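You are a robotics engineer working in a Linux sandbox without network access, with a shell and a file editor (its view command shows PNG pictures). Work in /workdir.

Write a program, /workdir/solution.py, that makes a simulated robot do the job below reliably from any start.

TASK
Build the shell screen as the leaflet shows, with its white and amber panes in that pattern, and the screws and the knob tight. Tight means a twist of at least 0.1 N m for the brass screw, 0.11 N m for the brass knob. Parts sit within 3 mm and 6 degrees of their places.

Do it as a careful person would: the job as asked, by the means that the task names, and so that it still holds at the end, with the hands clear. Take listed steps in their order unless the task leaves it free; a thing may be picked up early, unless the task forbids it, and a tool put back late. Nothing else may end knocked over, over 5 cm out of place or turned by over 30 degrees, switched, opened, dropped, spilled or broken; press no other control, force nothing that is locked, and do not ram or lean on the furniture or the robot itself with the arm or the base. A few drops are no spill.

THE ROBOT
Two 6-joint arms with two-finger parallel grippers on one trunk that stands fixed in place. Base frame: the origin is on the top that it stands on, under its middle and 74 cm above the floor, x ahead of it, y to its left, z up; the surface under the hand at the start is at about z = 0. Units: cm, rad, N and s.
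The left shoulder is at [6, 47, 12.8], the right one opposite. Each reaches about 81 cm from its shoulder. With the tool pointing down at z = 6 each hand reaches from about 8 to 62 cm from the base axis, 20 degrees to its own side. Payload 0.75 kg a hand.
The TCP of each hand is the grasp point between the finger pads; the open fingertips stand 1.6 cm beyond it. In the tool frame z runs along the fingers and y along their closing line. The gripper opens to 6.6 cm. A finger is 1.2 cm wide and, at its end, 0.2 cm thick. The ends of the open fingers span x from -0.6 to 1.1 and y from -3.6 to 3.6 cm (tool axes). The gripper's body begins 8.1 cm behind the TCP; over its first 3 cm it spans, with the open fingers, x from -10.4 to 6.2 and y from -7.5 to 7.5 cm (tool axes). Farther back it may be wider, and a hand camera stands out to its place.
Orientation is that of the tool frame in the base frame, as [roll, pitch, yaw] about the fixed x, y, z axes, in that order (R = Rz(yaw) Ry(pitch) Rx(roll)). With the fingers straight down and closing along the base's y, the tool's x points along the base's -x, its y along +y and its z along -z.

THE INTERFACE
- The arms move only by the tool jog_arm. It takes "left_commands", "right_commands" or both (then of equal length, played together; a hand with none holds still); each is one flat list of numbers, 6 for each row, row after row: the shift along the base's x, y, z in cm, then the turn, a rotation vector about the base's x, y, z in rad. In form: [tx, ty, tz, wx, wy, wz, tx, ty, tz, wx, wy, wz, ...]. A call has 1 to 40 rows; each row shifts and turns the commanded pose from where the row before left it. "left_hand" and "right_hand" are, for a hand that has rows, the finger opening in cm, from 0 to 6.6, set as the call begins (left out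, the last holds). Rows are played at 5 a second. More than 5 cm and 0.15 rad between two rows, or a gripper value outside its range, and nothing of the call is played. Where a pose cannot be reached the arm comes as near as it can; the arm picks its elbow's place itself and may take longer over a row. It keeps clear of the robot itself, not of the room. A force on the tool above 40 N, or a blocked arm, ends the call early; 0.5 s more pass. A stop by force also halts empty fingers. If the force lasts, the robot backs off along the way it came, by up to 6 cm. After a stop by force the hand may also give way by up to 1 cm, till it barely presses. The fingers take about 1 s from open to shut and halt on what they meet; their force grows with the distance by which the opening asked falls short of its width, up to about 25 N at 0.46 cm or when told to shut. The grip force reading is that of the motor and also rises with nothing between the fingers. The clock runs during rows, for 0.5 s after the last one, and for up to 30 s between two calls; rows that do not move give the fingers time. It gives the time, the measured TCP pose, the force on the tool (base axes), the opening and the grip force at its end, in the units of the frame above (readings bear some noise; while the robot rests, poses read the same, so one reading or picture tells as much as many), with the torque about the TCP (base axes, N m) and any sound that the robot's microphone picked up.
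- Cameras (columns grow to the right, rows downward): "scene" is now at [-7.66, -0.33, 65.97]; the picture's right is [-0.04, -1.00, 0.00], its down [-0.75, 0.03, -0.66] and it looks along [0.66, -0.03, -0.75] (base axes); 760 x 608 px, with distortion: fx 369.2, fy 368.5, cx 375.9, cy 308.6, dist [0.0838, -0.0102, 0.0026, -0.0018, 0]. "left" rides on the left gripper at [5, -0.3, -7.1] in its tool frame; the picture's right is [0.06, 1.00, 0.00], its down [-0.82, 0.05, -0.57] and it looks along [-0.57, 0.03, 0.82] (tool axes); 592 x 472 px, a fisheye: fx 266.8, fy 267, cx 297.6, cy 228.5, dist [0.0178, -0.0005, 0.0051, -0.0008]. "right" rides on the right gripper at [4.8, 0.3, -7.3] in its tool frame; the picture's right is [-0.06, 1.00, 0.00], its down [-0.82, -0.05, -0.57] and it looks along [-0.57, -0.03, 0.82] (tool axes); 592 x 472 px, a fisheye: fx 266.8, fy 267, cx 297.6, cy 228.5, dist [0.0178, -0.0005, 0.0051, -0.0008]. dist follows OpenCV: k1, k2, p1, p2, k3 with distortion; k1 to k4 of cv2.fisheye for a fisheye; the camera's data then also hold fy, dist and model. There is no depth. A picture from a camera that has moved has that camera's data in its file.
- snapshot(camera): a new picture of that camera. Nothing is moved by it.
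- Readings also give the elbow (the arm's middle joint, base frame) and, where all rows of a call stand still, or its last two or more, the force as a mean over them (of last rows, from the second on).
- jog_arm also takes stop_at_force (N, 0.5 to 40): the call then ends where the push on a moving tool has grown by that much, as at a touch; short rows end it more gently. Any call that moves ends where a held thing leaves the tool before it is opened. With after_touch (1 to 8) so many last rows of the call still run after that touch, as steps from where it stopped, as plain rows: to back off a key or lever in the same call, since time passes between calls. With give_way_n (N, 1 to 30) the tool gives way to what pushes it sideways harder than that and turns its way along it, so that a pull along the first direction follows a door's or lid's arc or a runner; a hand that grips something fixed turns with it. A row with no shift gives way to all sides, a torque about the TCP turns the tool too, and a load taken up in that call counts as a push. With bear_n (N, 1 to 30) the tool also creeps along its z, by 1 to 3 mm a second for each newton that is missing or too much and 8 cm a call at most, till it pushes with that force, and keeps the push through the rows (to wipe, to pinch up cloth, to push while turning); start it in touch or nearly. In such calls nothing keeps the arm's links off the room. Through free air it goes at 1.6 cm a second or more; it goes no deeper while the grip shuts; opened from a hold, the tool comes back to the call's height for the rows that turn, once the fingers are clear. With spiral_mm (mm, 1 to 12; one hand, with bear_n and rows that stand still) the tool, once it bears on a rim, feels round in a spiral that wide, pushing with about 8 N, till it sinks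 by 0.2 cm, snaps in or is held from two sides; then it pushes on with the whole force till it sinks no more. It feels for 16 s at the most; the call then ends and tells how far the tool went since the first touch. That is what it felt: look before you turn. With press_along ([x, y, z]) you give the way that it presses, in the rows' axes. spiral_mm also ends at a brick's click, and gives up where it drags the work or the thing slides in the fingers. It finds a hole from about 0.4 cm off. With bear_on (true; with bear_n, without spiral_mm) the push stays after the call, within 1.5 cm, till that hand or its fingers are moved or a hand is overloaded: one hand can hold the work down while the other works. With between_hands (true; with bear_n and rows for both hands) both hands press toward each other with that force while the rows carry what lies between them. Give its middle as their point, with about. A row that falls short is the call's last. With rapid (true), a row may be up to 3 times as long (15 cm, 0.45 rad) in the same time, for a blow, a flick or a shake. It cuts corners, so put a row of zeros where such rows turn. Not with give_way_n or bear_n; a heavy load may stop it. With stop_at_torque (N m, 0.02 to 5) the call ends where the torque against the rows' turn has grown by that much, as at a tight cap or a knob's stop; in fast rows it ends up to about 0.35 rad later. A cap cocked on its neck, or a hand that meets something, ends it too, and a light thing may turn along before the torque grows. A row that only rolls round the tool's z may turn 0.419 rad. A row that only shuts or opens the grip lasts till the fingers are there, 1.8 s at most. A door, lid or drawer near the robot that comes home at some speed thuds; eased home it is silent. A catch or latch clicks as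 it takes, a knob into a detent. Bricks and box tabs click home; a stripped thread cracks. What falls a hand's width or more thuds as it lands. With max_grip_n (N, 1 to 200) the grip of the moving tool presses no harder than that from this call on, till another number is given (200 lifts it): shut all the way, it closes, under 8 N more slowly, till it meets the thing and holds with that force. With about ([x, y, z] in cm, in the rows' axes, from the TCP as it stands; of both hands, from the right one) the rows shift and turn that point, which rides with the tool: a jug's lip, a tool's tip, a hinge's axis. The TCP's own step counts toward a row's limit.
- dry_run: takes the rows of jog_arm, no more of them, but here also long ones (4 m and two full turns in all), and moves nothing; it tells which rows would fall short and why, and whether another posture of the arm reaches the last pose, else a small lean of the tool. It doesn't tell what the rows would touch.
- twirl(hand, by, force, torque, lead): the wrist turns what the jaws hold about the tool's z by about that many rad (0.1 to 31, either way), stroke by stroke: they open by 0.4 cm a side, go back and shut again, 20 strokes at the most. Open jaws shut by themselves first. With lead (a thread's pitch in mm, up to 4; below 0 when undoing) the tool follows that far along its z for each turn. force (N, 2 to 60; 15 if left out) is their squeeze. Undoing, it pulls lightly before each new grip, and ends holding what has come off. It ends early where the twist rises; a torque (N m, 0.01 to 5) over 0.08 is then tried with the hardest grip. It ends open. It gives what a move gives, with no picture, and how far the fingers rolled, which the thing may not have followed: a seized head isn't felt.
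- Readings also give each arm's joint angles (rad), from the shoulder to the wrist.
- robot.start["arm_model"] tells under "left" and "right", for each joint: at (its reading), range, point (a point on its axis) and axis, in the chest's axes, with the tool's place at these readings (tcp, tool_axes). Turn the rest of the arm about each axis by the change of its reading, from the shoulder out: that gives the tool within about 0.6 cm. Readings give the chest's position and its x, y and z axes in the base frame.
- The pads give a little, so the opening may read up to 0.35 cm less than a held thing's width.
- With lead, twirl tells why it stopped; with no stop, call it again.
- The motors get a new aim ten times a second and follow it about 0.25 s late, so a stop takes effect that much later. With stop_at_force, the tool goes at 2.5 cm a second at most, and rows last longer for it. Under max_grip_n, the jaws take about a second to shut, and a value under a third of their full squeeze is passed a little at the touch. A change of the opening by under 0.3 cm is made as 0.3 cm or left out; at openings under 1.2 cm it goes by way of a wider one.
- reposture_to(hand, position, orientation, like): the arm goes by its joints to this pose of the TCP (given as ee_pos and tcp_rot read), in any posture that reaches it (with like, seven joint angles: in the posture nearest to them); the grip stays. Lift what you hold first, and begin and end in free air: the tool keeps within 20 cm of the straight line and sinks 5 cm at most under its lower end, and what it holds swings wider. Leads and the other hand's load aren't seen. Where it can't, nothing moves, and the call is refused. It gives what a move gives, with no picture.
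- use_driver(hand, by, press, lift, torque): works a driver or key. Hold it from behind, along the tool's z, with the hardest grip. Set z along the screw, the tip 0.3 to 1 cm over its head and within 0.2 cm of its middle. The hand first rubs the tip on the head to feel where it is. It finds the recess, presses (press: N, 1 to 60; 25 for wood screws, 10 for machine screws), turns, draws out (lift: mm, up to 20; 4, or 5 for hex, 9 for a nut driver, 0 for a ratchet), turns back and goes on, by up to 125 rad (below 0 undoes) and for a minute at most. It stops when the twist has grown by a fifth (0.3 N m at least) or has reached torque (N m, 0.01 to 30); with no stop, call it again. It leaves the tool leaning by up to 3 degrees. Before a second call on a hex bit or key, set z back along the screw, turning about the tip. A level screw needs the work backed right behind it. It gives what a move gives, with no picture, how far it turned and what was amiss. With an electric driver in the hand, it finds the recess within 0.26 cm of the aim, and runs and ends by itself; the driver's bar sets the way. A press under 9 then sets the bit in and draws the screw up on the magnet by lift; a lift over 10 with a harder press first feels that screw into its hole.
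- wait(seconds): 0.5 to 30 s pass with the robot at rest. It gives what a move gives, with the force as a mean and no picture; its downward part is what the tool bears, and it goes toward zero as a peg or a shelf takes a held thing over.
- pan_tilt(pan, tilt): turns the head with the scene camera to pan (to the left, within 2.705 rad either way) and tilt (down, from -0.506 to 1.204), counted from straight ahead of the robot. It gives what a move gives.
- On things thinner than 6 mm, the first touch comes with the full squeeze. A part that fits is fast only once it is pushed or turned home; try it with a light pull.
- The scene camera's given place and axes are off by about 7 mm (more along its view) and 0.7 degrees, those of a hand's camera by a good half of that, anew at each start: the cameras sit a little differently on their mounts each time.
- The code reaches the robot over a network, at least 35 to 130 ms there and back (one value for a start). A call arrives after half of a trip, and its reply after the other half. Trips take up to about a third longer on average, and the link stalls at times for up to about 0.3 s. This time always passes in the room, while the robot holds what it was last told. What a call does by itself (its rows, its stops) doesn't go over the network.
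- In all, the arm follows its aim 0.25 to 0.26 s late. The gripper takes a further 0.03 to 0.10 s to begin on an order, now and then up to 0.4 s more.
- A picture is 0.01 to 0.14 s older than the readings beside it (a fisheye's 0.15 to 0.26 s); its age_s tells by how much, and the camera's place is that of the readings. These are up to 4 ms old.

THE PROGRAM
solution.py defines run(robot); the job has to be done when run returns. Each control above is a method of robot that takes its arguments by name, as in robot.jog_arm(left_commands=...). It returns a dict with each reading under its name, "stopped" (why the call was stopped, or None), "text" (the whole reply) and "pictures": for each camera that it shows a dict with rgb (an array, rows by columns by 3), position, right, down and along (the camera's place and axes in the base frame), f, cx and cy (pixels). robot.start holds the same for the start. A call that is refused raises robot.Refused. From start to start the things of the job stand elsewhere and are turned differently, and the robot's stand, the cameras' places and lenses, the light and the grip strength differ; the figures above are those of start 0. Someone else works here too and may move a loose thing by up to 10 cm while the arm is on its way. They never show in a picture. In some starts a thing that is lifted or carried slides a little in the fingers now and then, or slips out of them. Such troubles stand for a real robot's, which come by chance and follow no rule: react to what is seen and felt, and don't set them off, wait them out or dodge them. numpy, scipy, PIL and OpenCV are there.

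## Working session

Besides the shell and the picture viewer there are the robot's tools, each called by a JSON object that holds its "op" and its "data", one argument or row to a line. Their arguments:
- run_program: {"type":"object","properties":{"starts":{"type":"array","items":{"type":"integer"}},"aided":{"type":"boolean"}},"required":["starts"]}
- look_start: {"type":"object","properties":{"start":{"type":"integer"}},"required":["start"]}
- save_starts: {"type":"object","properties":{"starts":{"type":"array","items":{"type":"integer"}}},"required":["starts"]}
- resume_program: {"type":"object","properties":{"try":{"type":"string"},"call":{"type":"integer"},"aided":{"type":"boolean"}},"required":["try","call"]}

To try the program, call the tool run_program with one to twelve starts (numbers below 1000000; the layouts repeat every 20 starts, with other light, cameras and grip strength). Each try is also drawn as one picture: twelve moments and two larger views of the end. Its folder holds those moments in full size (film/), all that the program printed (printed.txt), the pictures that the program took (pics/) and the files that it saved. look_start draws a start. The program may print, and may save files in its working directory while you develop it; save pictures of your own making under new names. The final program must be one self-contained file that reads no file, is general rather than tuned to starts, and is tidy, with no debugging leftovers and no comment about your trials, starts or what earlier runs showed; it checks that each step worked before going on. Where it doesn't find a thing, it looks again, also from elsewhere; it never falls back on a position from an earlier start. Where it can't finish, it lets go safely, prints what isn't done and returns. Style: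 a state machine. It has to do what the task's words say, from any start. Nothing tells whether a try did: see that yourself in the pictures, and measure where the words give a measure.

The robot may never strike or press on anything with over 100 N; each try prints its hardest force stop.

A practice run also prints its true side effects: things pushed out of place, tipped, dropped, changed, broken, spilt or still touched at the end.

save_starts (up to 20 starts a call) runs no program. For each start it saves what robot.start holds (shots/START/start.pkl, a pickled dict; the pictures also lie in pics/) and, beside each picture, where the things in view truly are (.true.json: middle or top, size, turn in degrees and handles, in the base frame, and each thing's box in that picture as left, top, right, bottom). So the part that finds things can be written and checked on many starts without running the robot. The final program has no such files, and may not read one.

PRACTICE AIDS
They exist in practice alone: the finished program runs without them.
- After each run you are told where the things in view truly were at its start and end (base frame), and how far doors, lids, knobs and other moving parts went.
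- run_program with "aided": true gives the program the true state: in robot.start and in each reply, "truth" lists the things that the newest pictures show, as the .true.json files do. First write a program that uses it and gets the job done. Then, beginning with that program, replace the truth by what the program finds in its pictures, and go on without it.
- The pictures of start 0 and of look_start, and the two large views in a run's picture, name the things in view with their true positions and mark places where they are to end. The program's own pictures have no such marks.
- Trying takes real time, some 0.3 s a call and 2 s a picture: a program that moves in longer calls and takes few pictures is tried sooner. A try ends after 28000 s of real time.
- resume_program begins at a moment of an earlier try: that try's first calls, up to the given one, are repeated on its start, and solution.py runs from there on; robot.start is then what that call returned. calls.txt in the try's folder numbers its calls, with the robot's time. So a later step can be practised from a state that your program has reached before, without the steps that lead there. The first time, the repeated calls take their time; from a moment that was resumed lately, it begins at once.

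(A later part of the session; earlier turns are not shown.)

View /workdir/tmp/a.png

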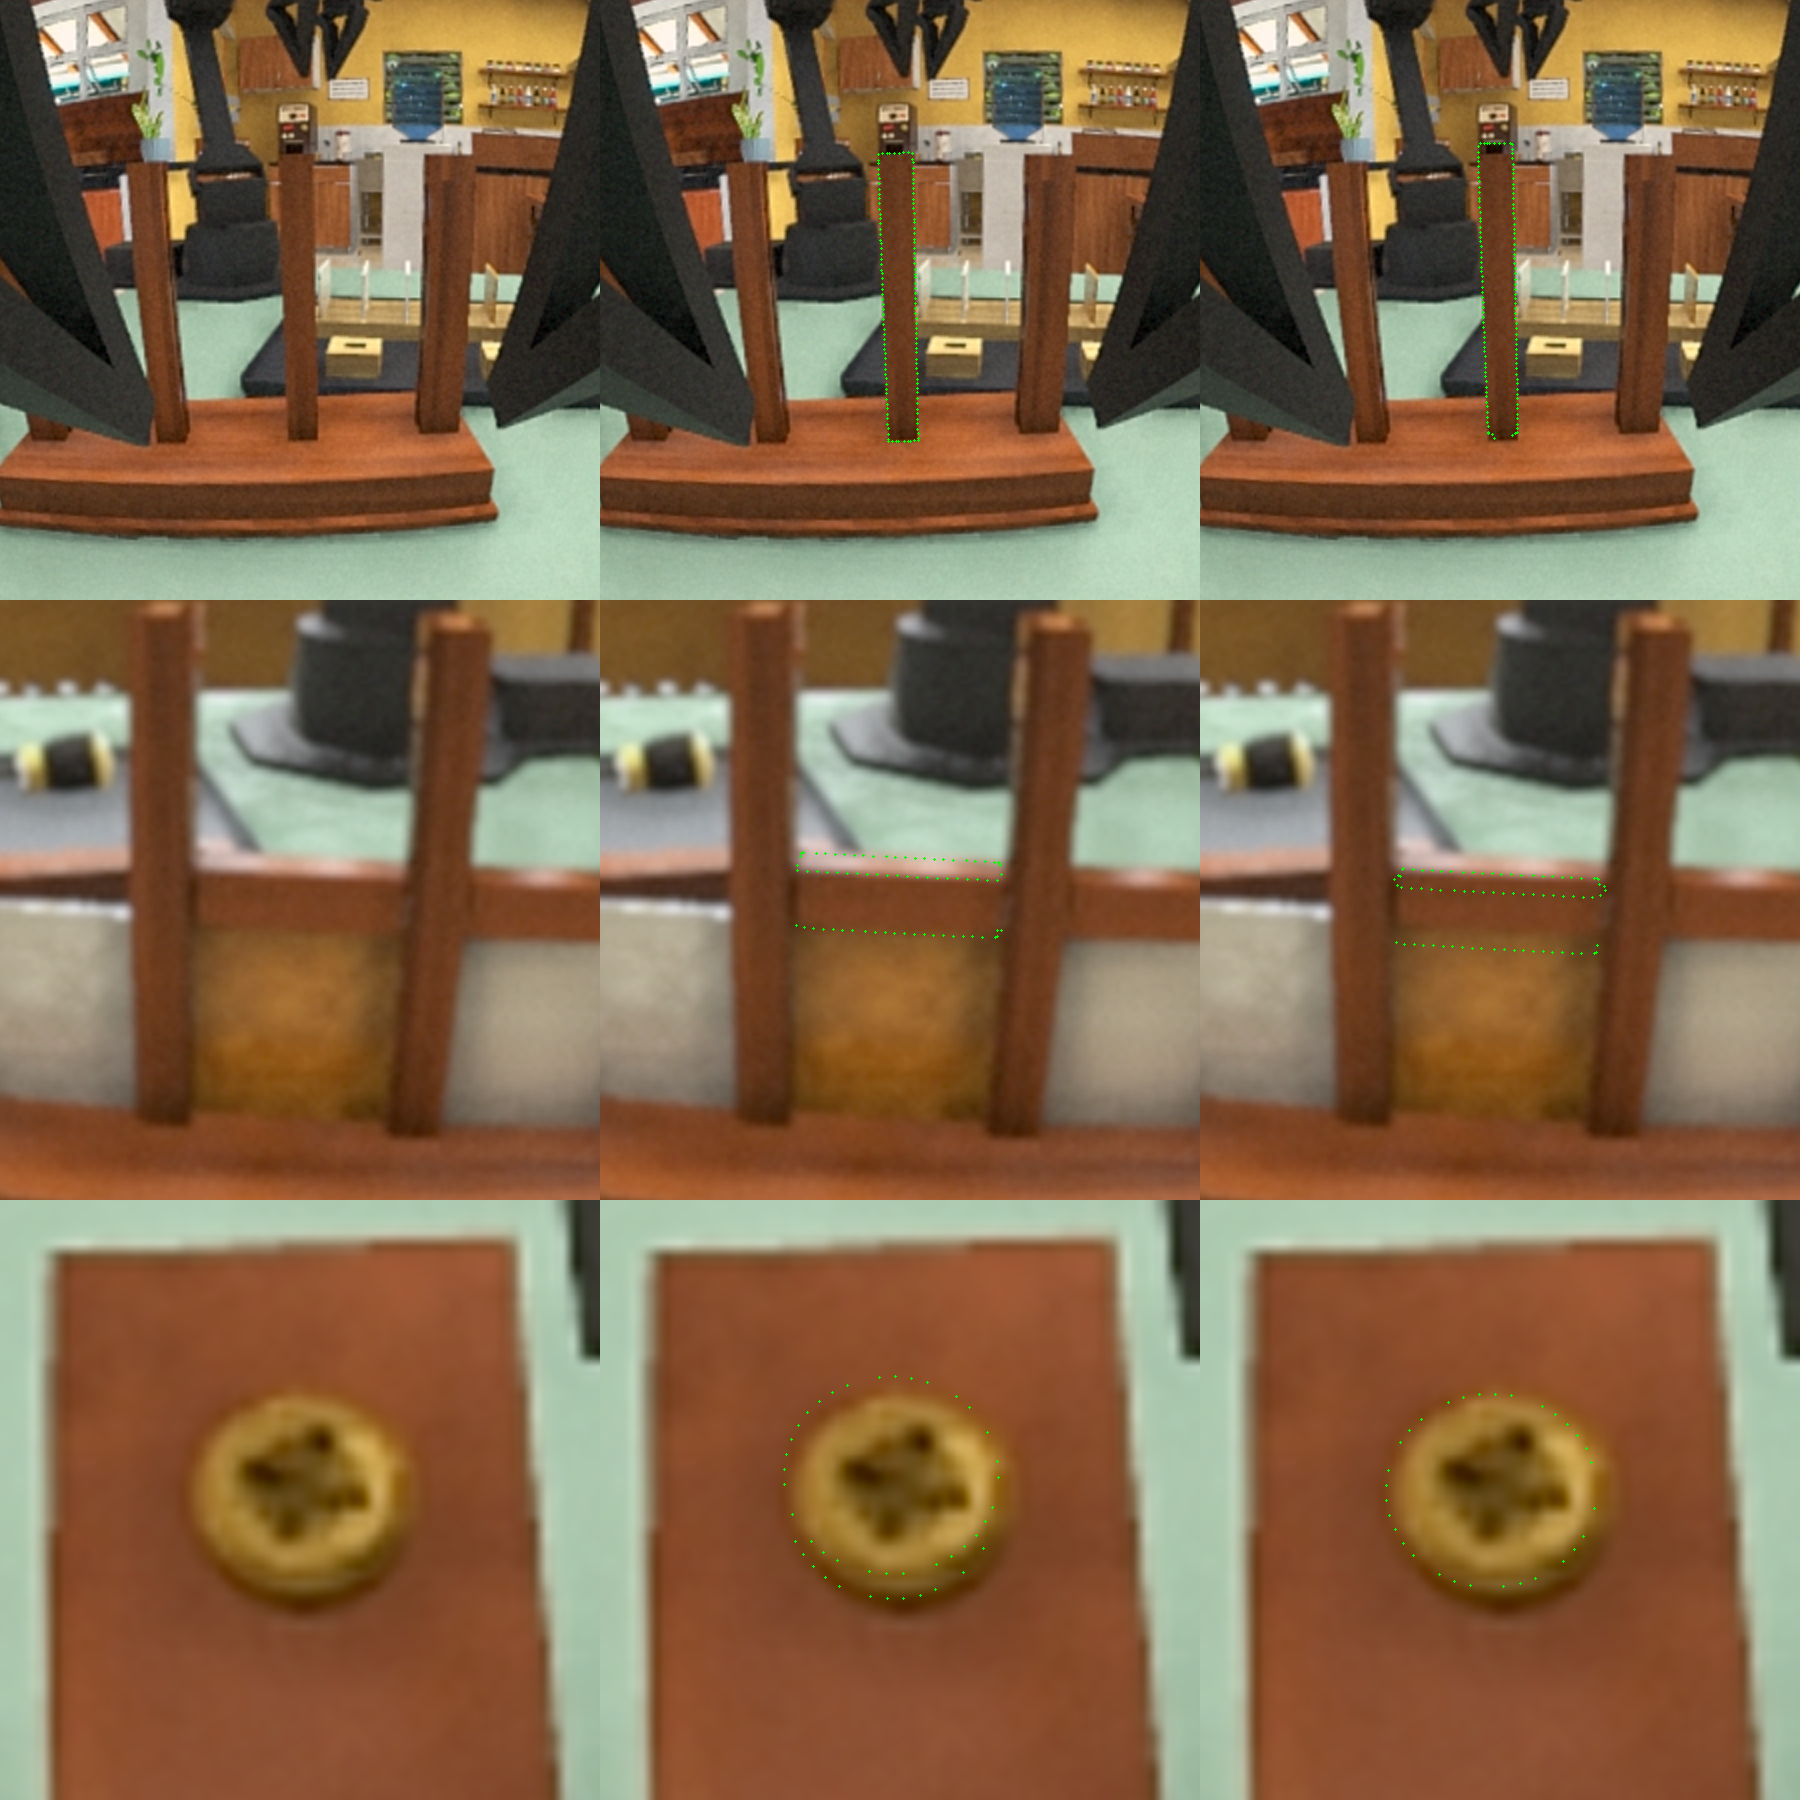

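```bash
cd /workdir && for s in 1 7 3; do echo "--- $s"; L=runs/035_start$s/printed.txt; n=$(grep -n "FIND step 14" $L | head -1 | cut -d: -f1); sed -n "$n,\$p" $L | grep -E "^==|^[A-Z]| aim | drive | roll |find_held.*\[\(" | grep -v "find_held.*\[\]" | awk '/step 17/{exit} {print}' | cut -c1-210 | grep -v find_held; done
```

```text
--- 1
== #638 t=1315 FIND step 14 screwdriver frame (22.87,-3.42,0.00|0.0,0.0,-18.1)
== #641 t=1325 GRASP step 14 screwdriver frame (22.87,-3.42,0.00|0.0,0.0,-18.1)
== #651 t=1341 STAND_UP step 14 screwdriver frame (22.87,-3.42,0.00|0.0,0.0,-18.1)
== #665 t=1373 CARRY step 14 screwdriver frame (22.87,-3.42,0.00|0.0,0.0,-18.1)
== #669 t=1384 TIGHTEN step 14 screwdriver frame (22.93,-3.46,0.00|0.0,0.0,-18.3)
   #675 aim [0 0] calls 6 foot 0.03 0.10 0.60 rot [  2.31  -4.73 178.14] held [0.22 0.56 6.45] [([33.2, -6.8, 17.2], 48.0, 0), ([13.2, 0.0, 17.2], 50.0, 0)]
   #677 roll (2.85, 0.12) {'stop_at_torque': 0.16} -> True at -0.13 Tz -0.035 (13.45,0.29,24.50|0.3,0.4,89.5) w 3.1 
   #677 drive True foot 0.10 -0.17 -0.25 rot [ -0.51  -4.53 106.18] held [0.22 0.56 6.45] [([33.2, -6.8, 17.2], 48.0, 0), ([13.2, 0.0, 17.2], 38.0, 0)]
   #679 roll (2.85, 0.12) {'stop_at_torque': 0.16} -> True at -0.04 Tz -0.060 (13.43,0.31,24.50|0.4,0.6,84.2) w 3.1 
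   #679 drive True foot 0.17 -0.20 -0.25 rot [ -0.55  -4.73 100.87] held [0.22 0.56 6.45] [([33.2, -6.8, 17.2], 48.0, 0), ([13.2, 0.0, 17.2], 29.0, 0)]
== #680 t=1404 CARRY step 15 screwdriver frame (22.93,-3.47,0.01|0.0,0.0,-18.3)
== #684 t=1412 TIGHTEN step 15 screwdriver frame (22.97,-3.41,0.01|0.0,0.0,-18.2)
   #690 aim [0 0] calls 6 foot 0.04 0.12 0.66 rot [  4.58  -2.68 179.35] held [0.56 0.4  6.37] [([33.2, -6.8, 17.2], 48.0, 0), ([13.2, 0.0, 17.2], 29.0, 0)]
   #692 roll (2.85, 0.12) {'stop_at_torque': 0.16} -> True at 1.05 Tz -0.031 (33.82,-7.04,24.43|-0.8,0.2,-4.2) w 3.06 
   #692 drive True foot -0.21 -0.07 -0.25 rot [-0.63 -3.16 13.  ] held [0.56 0.4  6.37] [([33.2, -6.8, 17.2], 34.0, 0), ([13.2, 0.0, 17.2], 29.0, 0)]
   #694 roll (2.85, 0.12) {'stop_at_torque': 0.16} -> True at 1.12 Tz -0.021 (33.85,-7.02,24.43|-0.8,0.1,-7.8) w 3.06 
   #694 drive True foot -0.25 -0.14 -0.25 rot [-0.73 -3.08  9.39] held [0.56 0.4  6.37] [([33.2, -6.8, 17.2], 27.0, 0), ([13.2, 0.0, 17.2], 29.0, 0)]
== #695 t=1436 STOW step 16 screwdriver frame (22.97,-3.40,0.01|0.0,0.0,-18.1)
--- 7
== #649 t=1390 FIND step 14 screwdriver frame (22.96,-3.40,0.01|-0.1,-0.1,-18.7)
== #653 t=1402 GRASP step 14 screwdriver frame (22.96,-3.40,0.01|-0.1,-0.1,-18.7)
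== #665 t=1422 STAND_UP step 14 screwdriver frame (22.96,-3.40,0.01|-0.1,-0.1,-18.7)
== #683 t=1470 CARRY step 14 screwdriver frame (22.96,-3.40,0.01|-0.1,-0.1,-18.7)
== #687 t=1481 TIGHTEN step 14 screwdriver frame (23.15,-3.48,0.01|-0.1,-0.1,-19.1)
   #698 aim [0 0] calls 11 foot 0.03 0.01 0.47 rot [  -3.42   -0.5  -171.63] held [0.28 0.08 5.86] [([33.6, -7.1, 17.2], 51.0, 0), ([13.6, -0.1, 17.2], 66.0, 0)]
   #700 roll (2.85, 0.12) {'stop_at_torque': 0.16} -> True at 1.39 Tz -0.018 (13.50,0.10,23.91|-0.8,-0.2,-1.1) w 2.93 
   #700 drive True foot -0.04 -0.13 -0.27 rot [ 1.33 -2.05 26.24] held [0.28 0.08 5.86] [([33.5, -7.0, 17.2], 51.0, 0), ([13.6, -0.1, 17.2], 37.0, 0)]
   #702 roll (2.85, 0.12) {'stop_at_torque': 0.16} -> True at 1.47 Tz -0.019 (13.51,0.09,23.91|-0.9,-0.2,-6.0) w 2.93 
   #702 drive True foot -0.04 -0.14 -0.27 rot [ 1.29 -2.12 21.36] held [0.28 0.08 5.86] [([33.5, -7.1, 17.2], 51.0, 0), ([13.6, -0.1, 17.2], 30.0, 0)]
== #703 t=1515 CARRY step 15 screwdriver frame (23.17,-3.51,0.01|-0.1,-0.1,-19.1)
== #707 t=1526 TIGHTEN step 15 screwdriver frame (23.10,-3.47,0.01|-0.1,-0.1,-19.1)
   #715 aim [0 0] calls 8 foot -0.00 0.06 0.60 rot [  -5.05   -1.65 -170.46] held [ 0.19 -0.01  5.62] [([33.5, -7.1, 17.2], 51.0, 0), ([13.6, -0.1, 17.2], 30.0, 0)]
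   #717 roll (2.85, 0.12) {'stop_at_torque': 0.16} -> False at 2.84 Tz 0.051 (33.27,-6.79,23.76|0.2,-0.6,-109.3) w 2.85 
   #717 drive False foot -0.15 -0.30 -0.17 rot [ -1.23  -2.87 -80.99] held [ 0.19 -0.01  5.62] [([33.5, -7.1, 17.2], 51.0, 0), ([13.6, -0.1, 17.2], 30.0, 0)]
   #727 aim [0 0] calls 9 foot -0.01 0.04 0.38 rot [  -4.73   -1.99 -169.76] held [ 0.19 -0.    5.61] [([33.5, -7.1, 17.2], 51.0, 0), ([13.6, -0.1, 17.2], 30.0, 0)]
   #729 roll (2.85, 0.12) {'stop_at_torque': 0.16} -> False at 2.84 Tz 0.019 (33.10,-7.02,23.65|0.4,-0.6,-109.5) w 2.85 
   #729 drive False foot -0.11 -0.01 -0.27 rot [ -1.47  -2.55 -80.33] held [ 0.19 -0.    5.61] [([33.6, -7.0, 17.2], 51.0, 0), ([13.6, -0.1, 17.2], 30.0, 0)]
   #737 aim [0.1 0. ] calls 7 foot 0.09 0.13 0.70 rot [   3.31   -1.83 -167.34] held [-0.02  0.01  5.18] [([33.6, -7.0, 17.2], 51.0, 0), ([13.6, -0.1, 17.2], 30.0, 0)]
   #739 roll (2.85, 0.12) {'stop_at_torque': 0.16} -> True at -0.62 Tz -0.018 (33.21,-6.85,23.31|1.0,0.8,88.5) w 2.81 
   #739 drive True foot -0.03 0.01 -0.17 rot [ -0.9    1.1  120.58] held [-0.02  0.01  5.18] [([33.6, -7.1, 17.2], 36.0, 0), ([13.6, -0.1, 17.2], 30.0, 0)]
   #741 roll (2.85, 0.12) {'stop_at_torque': 0.16} -> True at -0.52 Tz -0.006 (33.22,-6.84,23.30|1.0,1.0,82.9) w 2.81 
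   #741 drive True foot -0.03 0.00 -0.18 rot [ -0.75   0.89 114.98] held [-0.02  0.01  5.18] [([33.6, -7.0, 17.2], 28.0, 0), ([13.6, -0.1, 17.2], 30.0, 0)]
== #742 t=1616 STOW step 16 screwdriver frame (23.09,-3.47,0.01|-0.1,-0.1,-19.0)
--- 3
== #671 t=1366 FIND step 14 screwdriver frame (23.12,-3.10,-0.01|0.1,0.1,-14.3)
== #674 t=1376 GRASP step 14 screwdriver frame (23.12,-3.10,-0.01|0.1,0.1,-14.3)
== #683 t=1391 STAND_UP step 14 screwdriver frame (23.12,-3.10,-0.01|0.1,0.1,-14.3)
== #703 t=1432 CARRY step 14 screwdriver frame (23.12,-3.10,-0.01|0.1,0.1,-14.3)
== #707 t=1442 TIGHTEN step 14 screwdriver frame (23.12,-3.04,-0.01|0.1,0.1,-14.5)
   #715 aim [0 0] calls 8 foot 0.05 0.03 0.60 rot [  3.25 -11.85 178.74] held [0.27 0.96 6.38] [([33.4, -5.9, 17.2], 53.0, 0), ([13.0, -0.5, 17.2], 59.0, 0)]
   #717 roll (2.85, 0.12) {'stop_at_torque': 0.16} -> False at 2.85 Tz 0.121 (12.39,-0.67,24.59|0.4,-0.3,-86.2) w 3.22 
   #717 drive False foot -0.43 -0.15 -0.08 rot [ -8.21   3.52 -72.11] held [0.27 0.96 6.38] [([33.4, -6.1, 17.2], 53.0, 1), ([13.0, -0.7, 17.2], 52.0, 1)]
   #729 aim [0 0] calls 11 foot -0.04 0.10 0.68 rot [  5.62 -12.52 178.28] held [0.43 0.93 6.37] [([33.1, -5.9, 17.2], 54.0, 0), ([12.6, -0.8, 17.2], 52.0, 0)]
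   #731 roll (2.85, 0.12) {'stop_at_torque': 0.16} -> False at 2.85 Tz 0.030 (11.93,-1.06,24.76|-0.1,-1.4,-85.6) w 3.19 
   #731 drive False foot -0.19 -0.02 0.08 rot [ -7.5    2.69 -72.56] held [0.43 0.93 6.37] [([33.1, -5.9, 17.2], 54.0, 0), ([12.6, -0.8, 17.2], 52.0, 0)]
   #740 aim [0.1 0. ] calls 8 foot 0.10 0.09 0.39 rot [  7.18 -11.75 178.66] held [0.51 0.88 6.38] [([33.1, -5.9, 17.2], 54.0, 0), ([12.6, -0.8, 17.2], 52.0, 0)]
   #742 roll (2.85, 0.12) {'stop_at_torque': 0.16} -> False at 2.84 Tz -0.005 (11.82,-1.30,24.65|-0.4,-1.9,-85.2) w 3.16 
   #742 drive False foot -0.12 0.22 -0.04 rot [ -6.91   1.89 -72.21] held [0.51 0.88 6.38] [([33.1, -5.9, 17.2], 54.0, 0), ([12.6, -0.8, 17.2], 52.0, 0)]
   #755 aim [-0.07  0.07] calls 12 foot -0.02 0.11 0.55 rot [  8.49 -11.2  178.59] held [0.57 0.91 6.39] [([33.1, -5.9, 17.2], 54.0, 0), ([12.6, -0.8, 17.2], 52.0, 0)]
   #757 roll (2.85, 0.12) {'stop_at_torque': 0.16} -> False at 2.84 Tz 0.049 (12.04,-1.31,24.73|-0.4,-0.9,-85.1) w 3.16 
   #757 drive False foot -0.32 0.00 0.03 rot [ -8.18   0.51 -72.61] held [0.57 0.91 6.39] [([33.1, -5.9, 17.2], 54.0, 0), ([12.6, -0.8, 17.2], 52.0, 0)]
   #770 aim [ 0.01 -0.1 ] calls 12 foot -0.02 -0.04 0.51 rot [ 10.49 -11.66 177.49] held [0.66 0.92 6.32] [([33.1, -5.9, 17.2], 54.0, 0), ([12.6, -0.8, 17.2], 52.0, 0)]
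   #772 roll (2.85, 0.12) {'stop_at_torque': 0.16} -> False at 2.84 Tz -0.025 (12.07,-1.21,24.75|-0.8,-1.3,-85.1) w 3.14 
   #772 drive False foot -0.30 -0.12 0.11 rot [ -8.25  -0.3  -73.63] held [0.66 0.92 6.32] [([33.1, -5.9, 17.2], 54.0, 0), ([12.6, -0.8, 17.2], 52.0, 0)]
   #784 aim [0.06 0.08] calls 11 foot 0.07 0.17 0.45 rot [ 12.39 -10.64 177.57] held [0.8  0.84 6.36] [([33.1, -5.9, 17.2], 54.0, 0), ([12.6, -0.8, 17.2], 52.0, 0)]
   #786 roll (2.85, 0.12) {'stop_at_torque': 0.16} -> False at 2.83 Tz 0.075 (12.03,-1.51,24.60|-0.7,-1.8,-84.8) w 3.14 
   #786 drive False foot -0.26 0.11 -0.08 rot [ -8.    -1.21 -73.24] held [0.8  0.84 6.36] [([33.1, -5.9, 17.2], 54.0, 0), ([12.6, -0.8, 17.2], 52.0, 0)]
   #798 aim [-0.1  -0.02] calls 11 foot -0.16 0.04 0.58 rot [ 12.85 -10.03 177.26] held [0.84 0.84 6.35] [([33.1, -5.9, 17.2], 54.0, 0), ([12.6, -0.8, 17.2], 52.0, 0)]
   #800 roll (2.85, 0.12) {'stop_at_torque': 0.16} -> False at 2.84 Tz 0.023 (12.30,-1.39,24.70|-0.9,-1.3,-85.4) w 3.14 
   #800 drive False foot -0.46 -0.14 0.02 rot [ -8.55  -1.97 -73.79] held [0.84 0.84 6.35] [([33.1, -5.9, 17.2], 54.0, 0), ([12.6, -0.8, 17.2], 52.0, 0)]
   #813 aim [ 0.08 -0.05] calls 12 foot 0.04 0.05 0.58 rot [ 13.63  -9.91 177.  ] held [0.89 0.79 6.33] [([33.1, -5.9, 17.2], 54.0, 0), ([12.6, -0.8, 17.2], 52.0, 0)]
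   #815 roll (2.85, 0.12) {'stop_at_torque': 0.16} -> False at 2.83 Tz 0.023 (12.05,-1.33,24.75|-0.8,-1.4,-84.6) w 3.14 
   #815 drive False foot -0.14 -0.20 0.10 rot [ -8.27  -2.68 -72.96] held [0.89 0.79 6.33] [([33.1, -5.9, 17.2], 54.0, 0), ([12.6, -0.8, 17.2], 52.0, 0)]
TIGHTEN: the screw does not get tight
== #816 t=1718 RECOVER step 14 screwdriver frame (22.74,-3.14,-0.01|0.1,0.1,-13.6)
== #821 t=1732 PARK step 14 screwdriver frame (22.88,-3.20,0.00|-0.0,-0.0,-13.5)
== #821 t=1732 CARRY step 14 screwdriver frame (22.88,-3.20,0.00|-0.0,-0.0,-13.5)
== #825 t=1744 TIGHTEN step 14 screwdriver frame (22.82,-3.19,0.01|0.0,0.0,-13.5)
   #835 aim [0 0] calls 10 foot -0.03 0.02 0.60 rot [ -15.08    6.81 -179.1 ] held [1.03 0.63 6.27] [([33.1, -5.9, 17.2], 54.0, 0), ([12.6, -0.8, 17.2], 52.0, 0), ([12.3, 0.2, 23.5], -18.0, 77)]
   #837 roll (2.85, 0.12) {'stop_at_torque': 0.16} -> False at 2.82 Tz 0.034 (12.40,-1.58,24.51|-0.2,-1.0,-84.6) w 3.11 
   #837 drive False foot -0.36 -0.17 -0.09 rot [ -8.66  -4.73 -71.05] held [1.03 0.63 6.27] [([33.1, -5.9, 17.2], 54.0, 0), ([12.6, -0.8, 17.2], 52.0, 0), ([12.3, -0.8, 22.9], 95.0, 74)]
   #845 aim [0 0] calls 7 foot 0.00 0.03 0.38 rot [ 20.85  -7.   178.62] held [1.41 0.62 6.21] [([33.1, -5.9, 17.2], 54.0, 0), ([12.6, -0.8, 17.2], 52.0, 0), ([12.0, 0.2, 23.3], -15.0, 73)]
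   #847 roll (2.85, 0.12) {'stop_at_torque': 0.16} -> False at 2.81 Tz 0.010 (12.59,-2.02,24.41|-0.0,-1.3,-84.1) w 3.08 
   #847 drive False foot -0.51 -0.15 -0.14 rot [-10.67  -7.63 -70.66] held [1.41 0.62 6.21] [([33.2, -5.4, 17.3], 54.0, 2), ([12.7, -0.2, 17.3], 52.0, 2), ([12.5, -1.1, 22.9], 97.0, 70)]
   #857 aim [0.1 0. ] calls 9 foot 0.15 0.02 0.55 rot [ -25.35    7.16 -177.71] held [1.75 0.65 6.1 ] [([33.1, -5.9, 17.2], 54.0, 0), ([12.6, -0.7, 17.2], 52.0, 0), ([11.7, 0.4, 23.4], -12.0, 69)]
   #859 roll (2.85, 0.12) {'stop_at_torque': 0.16} -> False at 2.80 Tz 0.028 (12.78,-1.88,24.07|0.3,-0.8,-83.7) w 3.08 
   #859 drive False foot -0.60 -0.70 -0.35 rot [-13.47 -10.03 -69.49] held [1.75 0.65 6.1 ] [([33.1, -5.9, 17.2], 54.0, 0), ([12.6, -0.8, 17.2], 52.0, 0), ([12.7, -1.0, 22.5], 98.0, 70)]
   #872 aim [-0.07  0.07] calls 12 foot -0.13 0.13 0.53 rot [ -26.51    7.04 -177.69] held [1.84 0.59 6.06] [([33.1, -5.9, 17.2], 54.0, 0), ([12.6, -0.8, 17.2], 52.0, 0), ([11.8, 0.3, 23.4], -13.0, 69)]
   #874 roll (2.85, 0.12) {'stop_at_torque': 0.16} -> False at 2.80 Tz -0.031 (12.76,-2.15,23.95|-0.2,-0.9,-83.7) w 3.08 
   #874 drive False foot -0.51 -0.46 -0.45 rot [-12.8  -11.28 -69.17] held [1.84 0.59 6.06] [([33.1, -5.9, 17.2], 54.0, 0), ([12.6, -0.8, 17.2], 52.0, 0), ([12.6, -1.1, 22.5], 99.0, 67)]
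   #884 aim [ 0.01 -0.1 ] calls 9 foot 0.02 -0.03 0.57 rot [ -32.11    3.86 -173.51] held [2.16 0.26 5.87] [([33.1, -5.9, 17.2], 54.0, 0), ([12.6, -0.8, 17.2], 52.0, 0), ([11.4, 0.2, 23.3], -13.0, 66)]
   #886 roll (2.85, 0.12) {'stop_at_torque': 0.16} -> False at 2.78 Tz 0.018 (13.04,-2.09,22.85|-0.7,-2.9,-82.9) w 3.05 
   #886 drive False foot -0.35 -0.58 -1.44 rot [-11.17 -14.73 -65.95] held [2.16 0.26 5.87] [([33.1, -5.9, 17.2], 54.0, 0), ([12.6, -0.8, 17.2], 52.0, 0), ([12.8, -0.8, 21.7], 102.0, 58)]
   #907 aim [0.06 0.08] calls 20 foot 0.06 0.11 0.57 rot [ -46.79    2.7  -167.16] held [3.23 0.05 5.32] [([33.1, -5.9, 17.2], 54.0, 0), ([12.6, -0.8, 17.2], 52.0, 0), ([10.6, 0.1, 23.0], -10.0, 56)]
   #909 roll (2.85, 0.12) {'stop_at_torque': 0.16} -> True at 0.99 Tz -0.029 (16.11,0.76,22.01|-3.1,0.9,16.5) w 3.05 
   #909 drive True foot -0.40 -0.40 -1.56 rot [ 10.42 -30.63  33.19] held [3.23 0.05 5.32] [([32.5, -1.4, 17.2], 66.0, 0), ([11.4, -0.6, 17.2], 64.0, 0), ([14.6, 0.2, 21.7], -158.0, 37)]
   #911 roll (2.85, 0.12) {'stop_at_torque': 0.16} -> False at 2.87 Tz -0.008 (13.76,-3.28,21.81|-0.3,-3.4,-89.3) w 3.05 
   #911 drive False foot -1.11 -0.60 -2.00 rot [-18.36 -22.69 -69.48] held [3.23 0.05 5.32] [([32.5, -1.4, 17.2], 66.0, 0), ([11.4, -0.6, 17.2], 64.0, 0), ([13.6, -1.5, 21.5], 95.0, 39)]
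TIGHTEN: the frame is not where it was
== #919 t=1980 RECOVER step 14 screwdriver frame (22.81,-3.18,0.01|0.0,0.0,-13.6)
== #924 t=1996 PARK step 14 screwdriver frame (21.93,-0.88,0.00|-0.0,-0.0,-1.7)
== #935 t=2022 CARRY step 14 screwdriver frame (22.33,-2.80,-0.00|0.0,0.0,-12.2)
== #939 t=2034 TIGHTEN step 14 screwdriver frame (22.40,-2.83,-0.01|0.1,0.0,-12.3)
   #945 aim [0 0] calls 6 foot -0.02 0.10 0.47 rot [ -78.22    6.72 -154.35] held [5.25 0.12 3.36] [([32.7, -5.4, 17.2], 55.0, 0), ([12.2, -0.7, 17.2], 53.0, 0), ([8.7, 0.4, 21.9], -8.0, 36)]
   #947 roll (2.85, 0.12) {'stop_at_torque': 0.16} -> True at -0.17 Tz 0.003 (11.08,5.14,20.97|0.5,0.8,89.6) w 3.05 
   #947 drive True foot 1.22 -0.18 -0.62 rot [ 44.8  -44.63 100.41] held [5.25 0.12 3.36] [([32.7, -5.4, 17.2], 55.0, 0), ([12.2, -0.7, 17.2], 53.0, 0), ([11.4, 3.5, 20.9], -87.0, 34)]
   #949 roll (2.85, 0.12) {'stop_at_torque': 0.16} -> True at -0.15 Tz 0.001 (10.90,5.15,20.55|0.6,1.2,88.3) w 3.05 
   #949 drive True foot 1.52 -0.11 -1.00 rot [ 44.43 -45.32  99.14] held [5.25 0.12 3.36] [([32.7, -5.4, 17.2], 55.0, 0), ([12.2, -0.7, 17.2], 53.0, 0), ([11.1, 3.5, 20.6], -89.0, 32)]
== #950 t=2056 CARRY step 15 screwdriver frame (22.38,-2.83,-0.00|0.1,0.0,-12.4)
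== #954 t=2065 TIGHTEN step 15 screwdriver frame (22.39,-2.87,-0.01|0.1,0.0,-12.3)
   #962 aim [0 0] calls 8 foot 0.05 0.08 0.71 rot [ -79.19    5.8  -153.01] held [5.26 0.01 3.25] [([32.7, -5.4, 17.2], 55.0, 0), ([12.2, -0.7, 17.2], 53.0, 0)]
TIGHTEN: the right arm fell short
== #964 t=2082 RECOVER step 15 screwdriver frame (22.40,-2.88,-0.01|0.1,0.1,-12.3)
RECOVER: the right arm fell short
== #968 t=2091 RECOVER step 15 screwdriver frame (22.40,-2.88,-0.01|0.1,0.1,-12.3)
RECOVER: the right arm fell short
== #971 t=2096 RECOVER step 15 screwdriver frame (22.40,-2.88,-0.01|0.1,0.1,-12.3)
RECOVER: the right arm fell short
== #974 t=2101 RECOVER step 15 screwdriver frame (22.40,-2.88,-0.01|0.1,0.1,-12.3)
RECOVER: the right arm fell short
== #977 t=2106 RECOVER step 15 screwdriver frame (22.40,-2.88,-0.01|0.1,0.1,-12.3)
RECOVER: the right arm fell short
== #980 t=2110 GIVE_UP step 15 screwdriver frame (22.40,-2.88,-0.01|0.1,0.1,-12.3)
Not done: tighten a screw with the screwdriver, put back the screwdriver, fit the knob
GIVE_UP: the right arm fell short
== #981 t=2112 FINISH step 15 screwdriver frame (22.40,-2.88,-0.01|0.1,0.1,-12.3)
FINISH: the right arm fell short
```

```bash
cd /workdir; ls; wc -l src/*; cat src/a_base.py
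```

```text
build.py
pics
runs
shots
solution.py
src
start0
tmp
  223 src/a_base.py
  269 src/b_vision.py
  327 src/c_arm.py
  675 src/d_job.py
   83 src/dev.py
   25 src/t_search.py
   24 src/t_tow.py
   38 src/x1.py
   49 src/x2.py
   55 src/x3.py
   27 src/x4.py
   96 src/x5.py
    4 src/x6.py
 1895 total
"""Builds the shell screen: posts, lower panes, cross bars, upper panes, rail, screws, knob.

The head camera finds each thing roughly. The hand cameras then fit its edges to a model, both
where it lies and in the fingers. Sightings of the frame keep the arms calibrated. A state machine
(class Job) takes the parts through the leaflet's order and checks each step.

Units are cm and rad. A pose is a 4 x 4 matrix, in the base frame unless said otherwise.
"""
import itertools
from collections import namedtuple
from enum import Enum

import cv2
import numpy as np
from scipy.linalg import block_diag
from scipy.spatial import ConvexHull
from scipy.spatial.transform import Rotation


class Trouble(Exception):
    """A step did not work out."""


# ---------------------------------------------------------------------------------------------
# Rigid motions
# ---------------------------------------------------------------------------------------------

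def twist(six):
    """The pose for a shift and a rotation vector."""
    matrix = np.eye(4)
    matrix[:3, 3] = six[:3]
    matrix[:3, :3] = Rotation.from_rotvec(six[3:]).as_matrix()
    return matrix


def untwist(matrix):
    return np.r_[matrix[:3, 3], Rotation.from_matrix(matrix[:3, :3]).as_rotvec()]


def pose(x=0.0, y=0.0, z=0.0, yaw=0.0):
    return twist([x, y, z, 0, 0, yaw])


def inverse(matrix):
    return np.linalg.inv(matrix)


def carry(matrix, points):
    return np.asarray(points) @ matrix[:3, :3].T + matrix[:3, 3]


def adjoint(matrix):
    """Maps a small twist in a pose's own axes to the same motion in its parent's axes."""
    turn = matrix[:3, :3]
    return np.block([[turn, np.cross(matrix[:3, 3], turn.T).T], [np.zeros((3, 3)), turn]])


def gap(goal, start):
    """The shift and the turn, in base axes, that lead from one pose to another."""
    turn = Rotation.from_matrix(goal[:3, :3] @ start[:3, :3].T)
    return np.r_[goal[:3, 3] - start[:3, 3], turn.as_rotvec()]


def nudged(matrix, six):
    """A pose after a shift and a turn in base axes."""
    return pose(*matrix[:3, 3]) @ twist(six) @ pose(*-matrix[:3, 3]) @ matrix


def heading(matrix):
    return np.arctan2(matrix[1, 0], matrix[0, 0])


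def wrap(angle):
    return (angle + np.pi) % (2 * np.pi) - np.pi


def direction(angle):
    return np.array([np.cos(angle), np.sin(angle)])


def spread(*sigmas):
    return np.diag(np.square(sigmas))


def raised(matrix, height):
    return pose(z=height) @ matrix


HALF_TURN = pose(yaw=np.pi)
DOWNWARD = twist([0, 0, 0, 0, np.pi, 0])


def hand(x=0.0, y=0.0, z=0.0, yaw=0.0, tilt=0.0):
    """A tool pose with the fingers down. The camera looks towards yaw; tilt swings them that way."""
    return pose(x, y, z, yaw) @ twist([0, 0, 0, 0, -tilt, 0]) @ DOWNWARD


# ---------------------------------------------------------------------------------------------
# Models of the things, as convex pieces. The origin is under the middle, x runs lengthwise.
# ---------------------------------------------------------------------------------------------

NOTHING, WOOD, HOLE, BRASS, WHITE, AMBER, PINE, BLACK, STEEL, HANDLE, TABLE, SHADE = range(12)

TRAY_FLOOR = 0.4
BASE_TOP = 2.91
POST_TOP = 16.8
POST_LENGTH = 15.7
TENON = 1.81
BAY = 6.74
END_POST = 10.4
SCREW_HOLE = 10.58
BAR_HEIGHT = 1.55
RAIL_HEIGHT = 1.68
STUD_TOP = 2.85
SHANK = 1.56
SCREW_HEAD = 0.47


def box(x0, x1, y0, y1, z0, z1, material=WOOD):
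    return np.array(list(itertools.product((x0, x1), (y0, y1), (z0, z1))), float), material


def slab(half_x, half_y, z0, z1, material=WOOD):
    return box(-half_x, half_x, -half_y, half_y, z0, z1, material)


def rod(x, profile, material):
    """An upright round piece; the profile lists radius and height."""
    angles = np.arange(20) * np.pi / 10
    return np.array([(x + r * np.cos(a), r * np.sin(a), z) for r, z in profile for a in angles]), material


def cheeks(x0, x1, z0, z1):
    """The two walls of a groove with its flared mouth."""
    outline = ((0.8, z0), (0.16, z0), (0.16, z1 - 1.0), (0.54, z1), (0.8, z1))
    return [(np.array([(x, side * y, z) for x in (x0, x1) for y, z in outline]), WOOD) for side in (1, -1)]


def moved(pieces, matrix):
    return [(carry(matrix, corners), material) for corners, material in pieces]


def both_ends(pieces):
    return pieces + moved(pieces, HALF_TURN)


def pane(material):
    outline = ((2.8, 0.0), (3.0, 0.2), (3.0, 5.8), (2.8, 6.0))
    return [(np.array([(s * x, y, z) for s in (1, -1) for y in (-0.125, 0.125) for x, z in outline]), material)]


FRAME = [slab(12.14, 4.4, 0.79, BASE_TOP), slab(12.5, 5.0, 0.22, 0.79)] + both_ends(
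    [box(9.82, 11.41, -0.8, 0.8, BASE_TOP, POST_TOP), *cheeks(9.36, 9.82, BASE_TOP, POST_TOP),
     box(2.89, 3.85, -0.82, 0.82, BASE_TOP - 0.01, BASE_TOP + 0.002, HOLE),
     rod(SCREW_HOLE, [(0.315, POST_TOP - 0.01), (0.315, POST_TOP + 0.002)], HOLE)])
POST = [slab(0.3, 0.8, TENON, POST_LENGTH), slab(0.44, 0.76, 0.1, TENON)] + both_ends(
    cheeks(0.3, 0.74, TENON, POST_LENGTH))
BAR = [slab(2.5, 0.575, 0, BAR_HEIGHT)] + both_ends([box(2.5, 2.98, -0.125, 0.125, 0, BAR_HEIGHT)])
RAIL = [slab(12.05, 1.256, 0, RAIL_HEIGHT), rod(0, [(0.28, RAIL_HEIGHT), (0.28, STUD_TOP)], BRASS)] + both_ends(
    [rod(SCREW_HOLE, [(0.34, RAIL_HEIGHT - 0.01), (0.34, RAIL_HEIGHT + 0.002)], HOLE)])
SCREW = [rod(0, [(0.3, 0), (0.3, SHANK)], BRASS), rod(0, [(0.54, SHANK), (0.54, 1.93), (0.4, 2.03)], BRASS)]
KNOB = [rod(0, [(1.31, 0), (1.31, 1.5), (1.22, 1.75), (1.08, 1.92), (0.1, 2.8)], BRASS)]
DRIVER = [rod(0, [(0.14, 0), (0.3, 0.35), (0.3, 1.4)], BLACK), rod(0, [(0.3, 1.4), (0.3, 4.25)], STEEL),
          rod(0, [(1.31, 4.25), (1.45, 4.5), (1.36, 5.4)], BRASS),
          rod(0, [(1.36, 5.4), (1.74, 6.43), (1.8, 8.67)], BLACK),
          rod(0, [(1.8, 8.67), (1.45, 9.15), (0.7, 9.5)], BRASS)]

# One finger in the tool frame, y counted from its pad: its outline as the hand camera sees it,
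# and hulls of all that it hides.
FINGER_OUTLINE = np.array([(1.66, 1.84, -2.47), (1.19, 0.79, -0.07), (0.89, 0.02, 1.53),
                           (-0.11, -0.01, 1.45), (-2.1, 0.55, -3.95)])
FINGER_HULLS = [np.r_[FINGER_OUTLINE, [(-2.35, 0.65, -5.0), (1.9, 2.4, -4.5)]],
                np.array([(1.85 + 0.85 * np.cos(a), y, -5.05 + 0.85 * np.sin(a))
                          for a in np.arange(12) * np.pi / 6 for y in (0.75, 3.1)]
                         + list(itertools.product((-1.9, 2.2), (0.77, 3.1), (-5.7, -7.5))))]
FINGERTIP = 1.55


class Shape:
    """Convex pieces with points strewn along their edges. Cover hides edges but offers none."""

    SPACING = 0.08

    def __init__(self, pieces, cover=()):
        self.pieces = pieces
        self.solids = []
        for corners, material in [*pieces, *cover]:
            planes = ConvexHull(corners).equations
            self.solids.append((planes[np.unique(planes.round(5), axis=0, return_index=True)[1]], material))
        strewn = [edge for corners, _ in pieces for edge in self._edges(corners)]
        self.points, self.tangents, self.faces = map(np.concatenate, zip(*strewn))

    def _edges(self, corners):
        hull = ConvexHull(corners)
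        normals = hull.equations[:, :3]
        for i, neighbours in enumerate(hull.neighbors):
            for j in neighbours[neighbours > i]:
                a, b = corners[np.intersect1d(hull.simplices[i], hull.simplices[j])]
                length = np.linalg.norm(b - a)
                if normals[i] @ normals[j] < 0.9999 and length > 0.05:
                    count = max(1, round(length / self.SPACING))
                    yield (a + np.outer((np.arange(count) + 0.5) / count, b - a),
                           np.tile((b - a) / length, (count, 1)), np.tile(normals[[i, j]], (count, 1, 1)))


def cast(origin, rays, bodies):
    """What each ray meets first among bodies (shape, pose): distance, material and normal."""
    count = len(rays)
    distance, materials, normals = np.full(count, 1e3), np.full(count, NOTHING), np.zeros((count, 3))
    for shape, place in bodies:
        start, ways = carry(inverse(place), origin), rays @ place[:3, :3]
        for planes, material in shape.solids:
            slope = ways @ planes[:, :3].T
            slope[np.abs(slope) < 1e-9] = 1e-9
            crossing = -(planes[:, :3] @ start + planes[:, 3]) / slope
            entries = np.where(slope < 0, crossing, -np.inf)
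            entry = entries.max(1)
            hit = (entry > 0) & (entry < np.where(slope > 0, crossing, np.inf).min(1)) & (entry < distance - 1e-6)
            distance[hit], materials[hit] = entry[hit], material
            normals[hit] = planes[entries[hit].argmax(1), :3] @ place[:3, :3].T
    return distance, materials, normals
```

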